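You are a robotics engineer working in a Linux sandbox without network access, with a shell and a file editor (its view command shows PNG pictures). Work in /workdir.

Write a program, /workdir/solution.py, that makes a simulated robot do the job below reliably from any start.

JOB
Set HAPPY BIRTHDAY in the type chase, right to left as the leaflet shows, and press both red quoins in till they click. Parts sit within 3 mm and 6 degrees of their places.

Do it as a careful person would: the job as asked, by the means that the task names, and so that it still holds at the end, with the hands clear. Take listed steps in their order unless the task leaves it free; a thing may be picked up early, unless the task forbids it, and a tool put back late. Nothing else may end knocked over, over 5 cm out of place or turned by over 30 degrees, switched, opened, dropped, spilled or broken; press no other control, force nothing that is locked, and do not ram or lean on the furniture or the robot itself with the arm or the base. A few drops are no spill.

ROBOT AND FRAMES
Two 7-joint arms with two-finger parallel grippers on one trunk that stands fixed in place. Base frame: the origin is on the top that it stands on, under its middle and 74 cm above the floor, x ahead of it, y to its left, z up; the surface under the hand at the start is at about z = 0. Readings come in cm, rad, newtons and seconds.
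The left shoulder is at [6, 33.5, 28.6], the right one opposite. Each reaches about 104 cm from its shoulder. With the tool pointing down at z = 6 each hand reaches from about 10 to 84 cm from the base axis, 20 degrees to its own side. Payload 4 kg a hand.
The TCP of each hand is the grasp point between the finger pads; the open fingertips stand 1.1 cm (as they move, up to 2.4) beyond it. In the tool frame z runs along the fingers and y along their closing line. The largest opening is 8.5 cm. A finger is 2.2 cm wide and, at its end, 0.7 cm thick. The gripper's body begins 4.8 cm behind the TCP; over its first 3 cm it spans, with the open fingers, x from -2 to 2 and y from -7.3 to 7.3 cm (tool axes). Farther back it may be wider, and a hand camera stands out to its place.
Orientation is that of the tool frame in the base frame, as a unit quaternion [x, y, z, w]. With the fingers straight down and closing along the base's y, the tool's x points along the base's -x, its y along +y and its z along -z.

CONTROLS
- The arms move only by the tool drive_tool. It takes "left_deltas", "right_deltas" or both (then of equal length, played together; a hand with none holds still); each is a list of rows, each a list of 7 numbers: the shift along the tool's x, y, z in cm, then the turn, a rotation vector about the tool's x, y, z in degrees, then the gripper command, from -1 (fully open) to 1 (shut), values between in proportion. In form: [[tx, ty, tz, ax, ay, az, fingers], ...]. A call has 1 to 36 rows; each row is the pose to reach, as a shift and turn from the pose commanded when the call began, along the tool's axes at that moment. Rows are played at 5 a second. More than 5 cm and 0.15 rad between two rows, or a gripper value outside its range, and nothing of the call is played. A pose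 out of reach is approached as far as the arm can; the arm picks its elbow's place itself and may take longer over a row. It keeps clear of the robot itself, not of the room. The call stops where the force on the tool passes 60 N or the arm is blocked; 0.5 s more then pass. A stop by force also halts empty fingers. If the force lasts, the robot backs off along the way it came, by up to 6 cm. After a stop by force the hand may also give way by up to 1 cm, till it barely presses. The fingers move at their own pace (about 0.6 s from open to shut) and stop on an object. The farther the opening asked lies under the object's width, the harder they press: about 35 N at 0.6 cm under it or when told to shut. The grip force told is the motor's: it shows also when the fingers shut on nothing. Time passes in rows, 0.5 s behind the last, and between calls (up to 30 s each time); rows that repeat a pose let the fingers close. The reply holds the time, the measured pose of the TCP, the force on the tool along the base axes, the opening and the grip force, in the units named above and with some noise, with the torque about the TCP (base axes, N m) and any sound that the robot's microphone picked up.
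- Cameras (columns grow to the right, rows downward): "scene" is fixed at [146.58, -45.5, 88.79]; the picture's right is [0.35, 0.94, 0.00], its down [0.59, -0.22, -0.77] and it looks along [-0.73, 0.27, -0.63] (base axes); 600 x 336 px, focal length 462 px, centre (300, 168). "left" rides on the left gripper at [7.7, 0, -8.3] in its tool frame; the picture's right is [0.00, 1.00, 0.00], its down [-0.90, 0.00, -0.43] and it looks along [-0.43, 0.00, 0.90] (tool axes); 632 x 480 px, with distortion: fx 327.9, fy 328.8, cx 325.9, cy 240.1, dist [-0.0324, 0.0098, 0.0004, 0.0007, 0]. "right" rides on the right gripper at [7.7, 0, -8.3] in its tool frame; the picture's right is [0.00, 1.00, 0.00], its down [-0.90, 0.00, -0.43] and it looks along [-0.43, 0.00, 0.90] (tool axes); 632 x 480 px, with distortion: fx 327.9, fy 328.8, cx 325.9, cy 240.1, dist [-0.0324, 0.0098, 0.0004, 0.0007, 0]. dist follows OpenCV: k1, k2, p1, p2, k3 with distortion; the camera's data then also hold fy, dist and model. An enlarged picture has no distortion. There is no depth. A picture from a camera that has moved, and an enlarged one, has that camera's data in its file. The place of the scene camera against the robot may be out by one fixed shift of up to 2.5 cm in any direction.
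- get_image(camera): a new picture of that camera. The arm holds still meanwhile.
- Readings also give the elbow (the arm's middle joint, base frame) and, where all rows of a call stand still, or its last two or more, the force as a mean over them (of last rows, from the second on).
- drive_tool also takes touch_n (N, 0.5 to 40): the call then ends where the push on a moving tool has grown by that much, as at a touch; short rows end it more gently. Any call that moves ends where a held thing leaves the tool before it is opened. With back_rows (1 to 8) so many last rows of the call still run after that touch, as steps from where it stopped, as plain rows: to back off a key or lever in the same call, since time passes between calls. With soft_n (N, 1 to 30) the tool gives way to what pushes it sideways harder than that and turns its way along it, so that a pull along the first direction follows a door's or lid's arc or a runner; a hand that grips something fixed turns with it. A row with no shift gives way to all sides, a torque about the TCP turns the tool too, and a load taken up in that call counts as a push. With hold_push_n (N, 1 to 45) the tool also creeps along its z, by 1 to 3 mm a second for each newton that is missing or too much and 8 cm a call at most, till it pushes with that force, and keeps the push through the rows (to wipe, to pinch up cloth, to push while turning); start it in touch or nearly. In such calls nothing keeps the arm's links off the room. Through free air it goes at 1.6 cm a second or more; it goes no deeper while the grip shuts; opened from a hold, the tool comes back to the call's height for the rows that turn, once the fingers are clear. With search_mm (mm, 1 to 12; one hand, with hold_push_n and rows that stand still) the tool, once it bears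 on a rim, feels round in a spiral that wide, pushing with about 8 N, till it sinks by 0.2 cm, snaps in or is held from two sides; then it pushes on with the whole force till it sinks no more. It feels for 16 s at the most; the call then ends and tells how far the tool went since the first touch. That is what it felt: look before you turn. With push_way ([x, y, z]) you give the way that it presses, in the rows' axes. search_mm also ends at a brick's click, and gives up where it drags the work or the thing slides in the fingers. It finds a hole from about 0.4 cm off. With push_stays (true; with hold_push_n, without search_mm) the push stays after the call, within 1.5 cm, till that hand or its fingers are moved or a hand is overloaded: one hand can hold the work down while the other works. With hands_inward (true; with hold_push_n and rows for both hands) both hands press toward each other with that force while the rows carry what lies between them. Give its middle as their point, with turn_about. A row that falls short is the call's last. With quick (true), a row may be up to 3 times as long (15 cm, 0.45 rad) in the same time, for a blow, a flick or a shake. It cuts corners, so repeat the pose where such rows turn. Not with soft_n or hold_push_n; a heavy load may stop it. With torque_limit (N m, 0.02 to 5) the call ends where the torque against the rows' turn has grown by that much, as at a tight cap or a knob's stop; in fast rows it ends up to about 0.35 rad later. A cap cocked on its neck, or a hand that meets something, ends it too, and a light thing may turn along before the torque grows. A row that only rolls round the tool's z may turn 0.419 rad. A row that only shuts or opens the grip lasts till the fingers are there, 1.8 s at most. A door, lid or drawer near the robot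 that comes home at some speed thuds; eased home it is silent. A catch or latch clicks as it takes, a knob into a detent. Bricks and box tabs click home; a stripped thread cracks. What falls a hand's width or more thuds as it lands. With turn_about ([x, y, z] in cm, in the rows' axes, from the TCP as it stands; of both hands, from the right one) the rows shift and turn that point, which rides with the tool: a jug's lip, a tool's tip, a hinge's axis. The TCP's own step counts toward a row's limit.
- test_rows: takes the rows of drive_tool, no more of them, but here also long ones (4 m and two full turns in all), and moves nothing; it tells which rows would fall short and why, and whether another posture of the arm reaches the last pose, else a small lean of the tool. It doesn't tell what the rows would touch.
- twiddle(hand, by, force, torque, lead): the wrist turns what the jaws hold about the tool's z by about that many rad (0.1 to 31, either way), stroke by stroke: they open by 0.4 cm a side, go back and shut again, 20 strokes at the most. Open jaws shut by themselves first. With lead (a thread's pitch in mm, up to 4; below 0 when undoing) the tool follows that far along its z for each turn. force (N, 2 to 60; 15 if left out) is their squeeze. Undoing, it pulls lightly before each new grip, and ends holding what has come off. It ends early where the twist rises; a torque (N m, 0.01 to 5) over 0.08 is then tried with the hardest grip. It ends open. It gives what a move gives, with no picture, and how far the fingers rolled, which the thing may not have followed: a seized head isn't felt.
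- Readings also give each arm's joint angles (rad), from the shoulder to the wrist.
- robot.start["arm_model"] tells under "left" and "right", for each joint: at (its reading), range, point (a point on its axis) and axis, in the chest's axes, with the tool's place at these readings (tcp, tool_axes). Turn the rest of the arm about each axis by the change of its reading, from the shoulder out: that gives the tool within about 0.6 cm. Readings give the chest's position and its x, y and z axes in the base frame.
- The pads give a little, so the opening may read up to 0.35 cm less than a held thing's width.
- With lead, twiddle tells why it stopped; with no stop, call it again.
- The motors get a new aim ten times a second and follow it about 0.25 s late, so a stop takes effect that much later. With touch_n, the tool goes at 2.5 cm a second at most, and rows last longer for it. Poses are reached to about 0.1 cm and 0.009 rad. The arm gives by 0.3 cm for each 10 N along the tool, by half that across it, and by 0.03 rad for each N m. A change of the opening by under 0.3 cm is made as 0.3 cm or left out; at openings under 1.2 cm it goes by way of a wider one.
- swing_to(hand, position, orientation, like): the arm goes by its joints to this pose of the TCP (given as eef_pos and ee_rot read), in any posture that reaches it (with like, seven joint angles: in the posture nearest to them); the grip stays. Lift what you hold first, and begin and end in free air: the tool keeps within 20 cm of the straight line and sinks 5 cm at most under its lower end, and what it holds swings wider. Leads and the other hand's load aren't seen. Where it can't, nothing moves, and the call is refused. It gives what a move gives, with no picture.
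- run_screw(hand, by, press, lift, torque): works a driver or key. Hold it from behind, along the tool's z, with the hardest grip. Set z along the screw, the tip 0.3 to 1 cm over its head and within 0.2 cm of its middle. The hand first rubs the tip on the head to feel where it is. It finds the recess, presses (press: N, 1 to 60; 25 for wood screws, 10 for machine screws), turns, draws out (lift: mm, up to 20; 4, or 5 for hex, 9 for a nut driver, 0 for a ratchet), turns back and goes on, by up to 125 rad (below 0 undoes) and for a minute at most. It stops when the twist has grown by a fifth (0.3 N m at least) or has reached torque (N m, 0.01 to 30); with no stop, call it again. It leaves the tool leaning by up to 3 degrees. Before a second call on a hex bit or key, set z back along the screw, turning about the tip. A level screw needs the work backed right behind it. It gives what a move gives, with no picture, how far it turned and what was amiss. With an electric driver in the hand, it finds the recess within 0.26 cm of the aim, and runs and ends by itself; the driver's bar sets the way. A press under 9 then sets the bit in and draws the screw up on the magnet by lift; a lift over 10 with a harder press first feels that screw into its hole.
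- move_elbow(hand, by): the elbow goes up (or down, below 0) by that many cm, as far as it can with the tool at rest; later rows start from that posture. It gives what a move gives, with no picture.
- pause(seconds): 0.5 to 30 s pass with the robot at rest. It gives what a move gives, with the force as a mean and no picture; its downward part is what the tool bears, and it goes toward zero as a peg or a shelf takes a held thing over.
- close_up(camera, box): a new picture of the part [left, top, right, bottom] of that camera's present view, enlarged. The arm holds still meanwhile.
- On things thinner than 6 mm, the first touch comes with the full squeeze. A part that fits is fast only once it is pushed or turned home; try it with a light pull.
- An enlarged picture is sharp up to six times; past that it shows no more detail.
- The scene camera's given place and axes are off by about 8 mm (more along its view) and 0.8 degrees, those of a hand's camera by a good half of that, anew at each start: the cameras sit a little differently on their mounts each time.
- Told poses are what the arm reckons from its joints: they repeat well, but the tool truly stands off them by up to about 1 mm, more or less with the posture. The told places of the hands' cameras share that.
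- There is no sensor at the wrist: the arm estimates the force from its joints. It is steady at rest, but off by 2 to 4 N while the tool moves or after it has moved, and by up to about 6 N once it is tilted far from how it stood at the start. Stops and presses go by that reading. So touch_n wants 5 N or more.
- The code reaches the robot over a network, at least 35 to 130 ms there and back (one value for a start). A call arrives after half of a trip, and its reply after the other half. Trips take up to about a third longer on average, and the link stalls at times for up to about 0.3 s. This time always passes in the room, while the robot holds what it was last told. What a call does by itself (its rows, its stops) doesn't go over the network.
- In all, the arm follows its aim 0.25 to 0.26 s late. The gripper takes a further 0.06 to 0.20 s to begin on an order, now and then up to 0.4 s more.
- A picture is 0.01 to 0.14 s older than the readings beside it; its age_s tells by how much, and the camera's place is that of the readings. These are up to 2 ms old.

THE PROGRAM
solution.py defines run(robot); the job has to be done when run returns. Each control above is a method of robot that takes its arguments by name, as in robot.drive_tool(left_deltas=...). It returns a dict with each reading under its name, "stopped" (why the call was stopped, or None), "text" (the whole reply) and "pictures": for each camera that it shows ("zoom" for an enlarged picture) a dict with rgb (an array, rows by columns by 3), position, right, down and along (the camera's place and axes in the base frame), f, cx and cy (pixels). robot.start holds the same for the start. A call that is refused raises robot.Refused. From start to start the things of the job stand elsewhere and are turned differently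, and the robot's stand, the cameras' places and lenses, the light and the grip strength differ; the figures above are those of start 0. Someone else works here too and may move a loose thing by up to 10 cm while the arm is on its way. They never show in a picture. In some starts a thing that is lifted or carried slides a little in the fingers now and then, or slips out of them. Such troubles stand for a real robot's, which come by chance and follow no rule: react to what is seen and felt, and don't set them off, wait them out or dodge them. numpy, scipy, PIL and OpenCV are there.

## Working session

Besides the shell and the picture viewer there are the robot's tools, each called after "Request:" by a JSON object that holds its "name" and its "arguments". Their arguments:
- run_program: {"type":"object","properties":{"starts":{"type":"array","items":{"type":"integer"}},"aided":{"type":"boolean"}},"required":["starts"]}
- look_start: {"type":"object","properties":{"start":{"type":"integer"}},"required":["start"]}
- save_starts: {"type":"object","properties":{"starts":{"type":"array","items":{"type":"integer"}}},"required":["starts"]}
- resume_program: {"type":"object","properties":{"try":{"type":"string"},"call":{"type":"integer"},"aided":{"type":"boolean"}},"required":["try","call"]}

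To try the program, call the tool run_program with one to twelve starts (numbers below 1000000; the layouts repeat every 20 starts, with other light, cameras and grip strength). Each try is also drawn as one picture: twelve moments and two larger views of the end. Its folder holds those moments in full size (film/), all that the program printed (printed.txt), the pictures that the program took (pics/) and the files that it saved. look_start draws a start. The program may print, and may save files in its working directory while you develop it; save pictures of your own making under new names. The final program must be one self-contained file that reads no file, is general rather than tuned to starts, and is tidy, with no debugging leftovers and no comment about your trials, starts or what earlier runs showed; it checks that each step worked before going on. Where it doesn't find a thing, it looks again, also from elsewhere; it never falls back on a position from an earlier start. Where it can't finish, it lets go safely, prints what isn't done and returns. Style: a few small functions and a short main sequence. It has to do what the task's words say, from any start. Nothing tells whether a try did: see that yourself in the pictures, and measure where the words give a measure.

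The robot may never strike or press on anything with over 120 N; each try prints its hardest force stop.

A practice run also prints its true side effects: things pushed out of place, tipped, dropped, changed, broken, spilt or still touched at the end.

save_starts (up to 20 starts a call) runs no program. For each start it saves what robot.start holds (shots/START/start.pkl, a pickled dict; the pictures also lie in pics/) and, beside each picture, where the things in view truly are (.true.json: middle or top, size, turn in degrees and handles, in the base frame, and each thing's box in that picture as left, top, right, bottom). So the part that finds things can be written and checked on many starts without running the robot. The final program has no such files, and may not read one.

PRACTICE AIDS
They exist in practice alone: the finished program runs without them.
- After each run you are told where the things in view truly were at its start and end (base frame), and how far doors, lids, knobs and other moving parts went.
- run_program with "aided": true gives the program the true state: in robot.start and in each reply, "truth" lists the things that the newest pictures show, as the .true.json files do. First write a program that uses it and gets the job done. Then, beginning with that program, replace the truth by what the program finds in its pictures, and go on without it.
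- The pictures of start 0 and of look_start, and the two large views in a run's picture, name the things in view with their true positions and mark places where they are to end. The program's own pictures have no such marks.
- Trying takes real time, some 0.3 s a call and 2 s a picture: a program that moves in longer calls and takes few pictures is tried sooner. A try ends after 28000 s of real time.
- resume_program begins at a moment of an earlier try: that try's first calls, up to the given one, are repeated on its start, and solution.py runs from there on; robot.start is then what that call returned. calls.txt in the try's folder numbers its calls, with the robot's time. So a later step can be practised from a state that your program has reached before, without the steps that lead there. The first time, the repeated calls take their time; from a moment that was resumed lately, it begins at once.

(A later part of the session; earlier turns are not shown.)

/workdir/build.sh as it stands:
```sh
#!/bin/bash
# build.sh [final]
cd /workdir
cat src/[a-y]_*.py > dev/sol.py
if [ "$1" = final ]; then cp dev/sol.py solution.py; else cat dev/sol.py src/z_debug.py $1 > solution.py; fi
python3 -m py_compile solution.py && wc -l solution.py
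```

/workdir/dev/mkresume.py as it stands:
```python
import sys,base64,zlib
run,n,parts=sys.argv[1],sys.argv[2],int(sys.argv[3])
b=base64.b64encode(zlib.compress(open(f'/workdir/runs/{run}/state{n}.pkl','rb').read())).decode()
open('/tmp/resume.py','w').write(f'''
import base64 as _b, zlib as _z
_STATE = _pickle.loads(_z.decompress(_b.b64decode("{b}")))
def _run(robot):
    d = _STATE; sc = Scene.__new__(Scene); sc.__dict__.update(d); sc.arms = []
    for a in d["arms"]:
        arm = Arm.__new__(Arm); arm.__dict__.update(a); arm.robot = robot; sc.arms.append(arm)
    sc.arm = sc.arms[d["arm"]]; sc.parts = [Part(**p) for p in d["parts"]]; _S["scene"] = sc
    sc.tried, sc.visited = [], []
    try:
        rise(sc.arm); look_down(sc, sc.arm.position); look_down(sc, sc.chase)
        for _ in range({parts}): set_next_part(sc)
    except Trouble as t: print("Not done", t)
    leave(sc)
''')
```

```bash
cd /workdir && grep -n "104[0-9]\.[0-9]" runs/027_start149/calls.txt | head; grep -n "12[23][0-9]\.[0-9]" runs/027_start155/calls.txt | head -20; ls runs/027_start149 runs/027_start155; python3 dev/mkresume.py 027_start149 683 1 && ./build.sh /tmp/resume.py; grep -n "TROUBLE" runs/027_start149/log.txt | tail -30
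```

```text
678:678 1041.1 s drive_tool
679:679 1042.9 s drive_tool
680:680 1044.1 s drive_tool
681:681 1045.2 s drive_tool
682:682 1047.4 s swing_to
683:683 1048.6 s drive_tool
684:684 1048.7 s get_image
685:685 1048.8 s close_up
775:775 1222.3 s swing_to
776:776 1223.5 s drive_tool
777:777 1224.8 s drive_tool
778:778 1225.8 s drive_tool
779:779 1227.5 s drive_tool
780:780 1228.7 s drive_tool
781:781 1229.9 s drive_tool
782:782 1231.1 s drive_tool
783:783 1233.4 s swing_to
784:784 1234.6 s drive_tool
785:785 1234.7 s get_image
786:786 1234.9 s close_up
787:787 1235.4 s close_up
788:788 1237.7 s swing_to
789:789 1237.8 s get_image
790:790 1238.0 s close_up
791:791 1238.5 s close_up
runs/027_start149:
calls.txt
film
film.png
log.txt
pics
printed.txt
solution.py
state1003.pkl
state1015.pkl
state1027.pkl
state1039.pkl
state1051.pkl
state1063.pkl
state1075.pkl
state1087.pkl
state148.pkl
state250.pkl
state272.pkl
state337.pkl
state457.pkl
state664.pkl
state683.pkl
state71.pkl
state719.pkl
state740.pkl
state761.pkl
state782.pkl
state803.pkl
state824.pkl
state845.pkl
state866.pkl
state887.pkl
state908.pkl
state929.pkl
state943.pkl
state955.pkl
state967.pkl
state979.pkl
state991.pkl

runs/027_start155:
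calls.txt
film
film.png
log.txt
pics
printed.txt
solution.py
state1015.pkl
state1034.pkl
state1053.pkl
state1073.pkl
state1093.pkl
state1114.pkl
state1135.pkl
state1156.pkl
state1170.pkl
state1182.pkl
state1194.pkl
state1206.pkl
state1218.pkl
state1222.pkl
state150.pkl
state286.pkl
state361.pkl
state447.pkl
state52.pkl
state569.pkl
state738.pkl
state760.pkl
state781.pkl
state800.pkl
state818.pkl
state837.pkl
state858.pkl
state877.pkl
state895.pkl
state916.pkl
state937.pkl
state956.pkl
state976.pkl
state995.pkl
1437 solution.py
364:[ 272  399.4   286] TROUBLE the part slipped out of the fingers (on purpose) [46.74 -9.17  9.1 ]
443:[ 337  477.7   343] TROUBLE the part slipped out of the fingers (on purpose) [49.87 -4.6   9.1 ]
601:[ 457  641.8   455] TROUBLE the part slipped out of the fingers (on purpose) [54.02 -6.19  9.11]
895:[ 664 1022.5   719] TROUBLE the part slipped out of the fingers (on purpose) [ 54.   -10.88   9.18]
943:[ 683 1044.1   736] TROUBLE the part couldn't be gripped and lifted [59.21 -8.79  4.32]
1021:[ 719 1091.8   772] TROUBLE the part couldn't be gripped and lifted [59.26 -8.82  4.34]
1072:[ 740 1112.8   790] TROUBLE the part couldn't be gripped and lifted [58.59 -8.74  4.34]
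1123:[ 761 1135.0   808] TROUBLE the part couldn't be gripped and lifted [59.82 -8.82  4.35]
1173:[ 782 1156.8   827] TROUBLE the part couldn't be gripped and lifted [59.9  -8.85  4.3 ]
1223:[ 803 1179.2   847] TROUBLE the part couldn't be gripped and lifted [59.22 -8.82  5.71]
1274:[ 824 1201.0   865] TROUBLE the part couldn't be gripped and lifted [59.3  -8.79  5.71]
1325:[ 845 1226.3   886] TROUBLE the part couldn't be gripped and lifted [59.25 -8.78  5.66]
1376:[ 866 1247.7   904] TROUBLE the part couldn't be gripped and lifted [59.19 -8.74  5.73]
1427:[ 887 1271.9   924] TROUBLE the part couldn't be gripped and lifted [58.6  -8.78  4.36]
1478:[ 908 1294.5   943] TROUBLE the part couldn't be gripped and lifted [58.46 -8.78  5.26]
1529:[ 929 1317.8   962] TROUBLE the part couldn't be gripped and lifted [58.51 -8.76  5.27]
1571:[ 943 1328.8   978] TROUBLE no way was found to take the part [54.63 -6.12 16.97]
1611:[ 955 1339.7   994] TROUBLE no way was found to take the part [54.66 -6.21 17.  ]
1651:[ 967 1350.6  1009] TROUBLE no way was found to take the part [54.68 -6.22 16.99]
1691:[ 979 1361.5  1025] TROUBLE no way was found to take the part [54.66 -6.18 17.02]
1731:[ 991 1372.5  1046] TROUBLE no way was found to take the part [54.7  -6.18 17.01]
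1771:[1003 1383.4  1061] TROUBLE no way was found to take the part [54.67 -6.14 17.01]
1811:[1015 1394.1  1076] TROUBLE no way was found to take the part [54.67 -6.18 17.03]
1851:[1027 1404.4  1091] TROUBLE no way was found to take the part [54.69 -6.21 16.98]
1891:[1039 1415.3  1107] TROUBLE no way was found to take the part [54.73 -6.15 17.01]
1931:[1051 1426.1  1121] TROUBLE no way was found to take the part [54.78 -6.17 16.94]
1971:[1063 1436.4  1135] TROUBLE no way was found to take the part [54.65 -6.12 17.  ]
2011:[1075 1446.4  1149] TROUBLE no way was found to take the part [54.66 -6.14 17.  ]
2051:[1087 1457.2  1163] TROUBLE no way was found to take the part [54.66 -6.2  16.99]
2052:[1087 1457.2  1163] TROUBLE the I couldn't be set: no way was found to take the part [54.66 -6.2  16.99]
```

Request:
{"name": "resume_program", "arguments": {"try": "027_start149", "call": 680, "aided": true}}

```text
start 149: the program ran to its end; ended at 1325 s after 165 calls; force stops 0; side effects: none; picture: runs/028_start149/film.png
truly, at the start (base frame, cm): wooden letter h block middle [39.3, -8.9, 1.2], turned -18.0 degrees; wooden letter a block middle [40.6, -17.7, 1.2], turned -18.0 degrees; wooden letter p block middle [57.8, -22.8, 1.2], turned 49.0 degrees; wooden letter p block middle [52.1, -21.3, 1.2], turned 162.0 degrees; wooden letter y block middle [39.9, -0.5, 1.2], turned 132.0 degrees; wooden letter b block middle [71.9, 2.5, 1.2], turned -161.0 degrees; wooden letter i block middle [18.5, -14.2, 1.2], turned 109.0 degrees; wooden letter r block middle [86.1, -5.9, 1.2], turned 16.0 degrees; wooden letter t block middle [22.8, -0.5, 1.2], turned -62.0 degrees; wooden letter h block middle [87.8, -21.6, 1.2], turned -109.0 degrees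; wooden letter d block middle [34.7, -10.3, 1.2], turned 125.0 degrees; wooden letter a block middle [34.4, 2.5, 1.2], turned -85.0 degrees; wooden letter y block middle [32.6, -16.9, 1.2], turned -29.0 degrees; red quoin middle [63.9, -15.0, 1.0], turned -71.0 degrees; red quoin middle [79.6, -1.9, 1.0], turned 144.0 degrees; type leaflet middle [42.8, 21.1, 13.3], turned 7.0 degrees
truly, at the end (base frame, cm): wooden letter h block middle [59.7, -3.2, 2.0], turned 0.0 degrees; wooden letter a block middle [15.7, 1.8, 1.2], turned -169.0 degrees; wooden letter p block middle [54.3, -3.2, 2.0], turned 0.0 degrees; wooden letter p block middle [55.9, -3.2, 2.0], turned 0.0 degrees; wooden letter y block middle [28.4, -6.0, 1.2], turned 113.0 degrees; wooden letter b block middle [62.2, -8.8, 2.0], turned 0.0 degrees; wooden letter i block middle [60.8, -8.8, 2.0], turned 0.0 degrees; wooden letter r block middle [70.0, -9.2, 0.9], turned -114.0 degrees; wooden letter t block middle [22.8, -0.5, 1.2], turned -62.0 degrees; wooden letter h block middle [87.8, -21.6, 1.2], turned -109.0 degrees; wooden letter d block middle [34.7, -10.3, 1.2], turned 125.0 degrees; wooden letter a block middle [57.8, -3.2, 2.0], turned 0.0 degrees; wooden letter y block middle [52.5, -3.2, 2.0], turned 0.0 degrees; red quoin middle [57.0, -18.0, 1.0], turned -166.0 degrees; red quoin middle [50.4, -3.2, 1.8], turned 0.0 degrees; type leaflet middle [42.8, 21.1, 13.3], turned 7.0 degrees
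[  18 1062.4   572] TROUBLE the part couldn't be gripped and lifted [59.22 -8.77  4.32]
[  54 1112.0   609] TROUBLE the part couldn't be gripped and lifted [58.2  -8.8   4.34]
[ 165 1325.4   762] END [6, 2]
```

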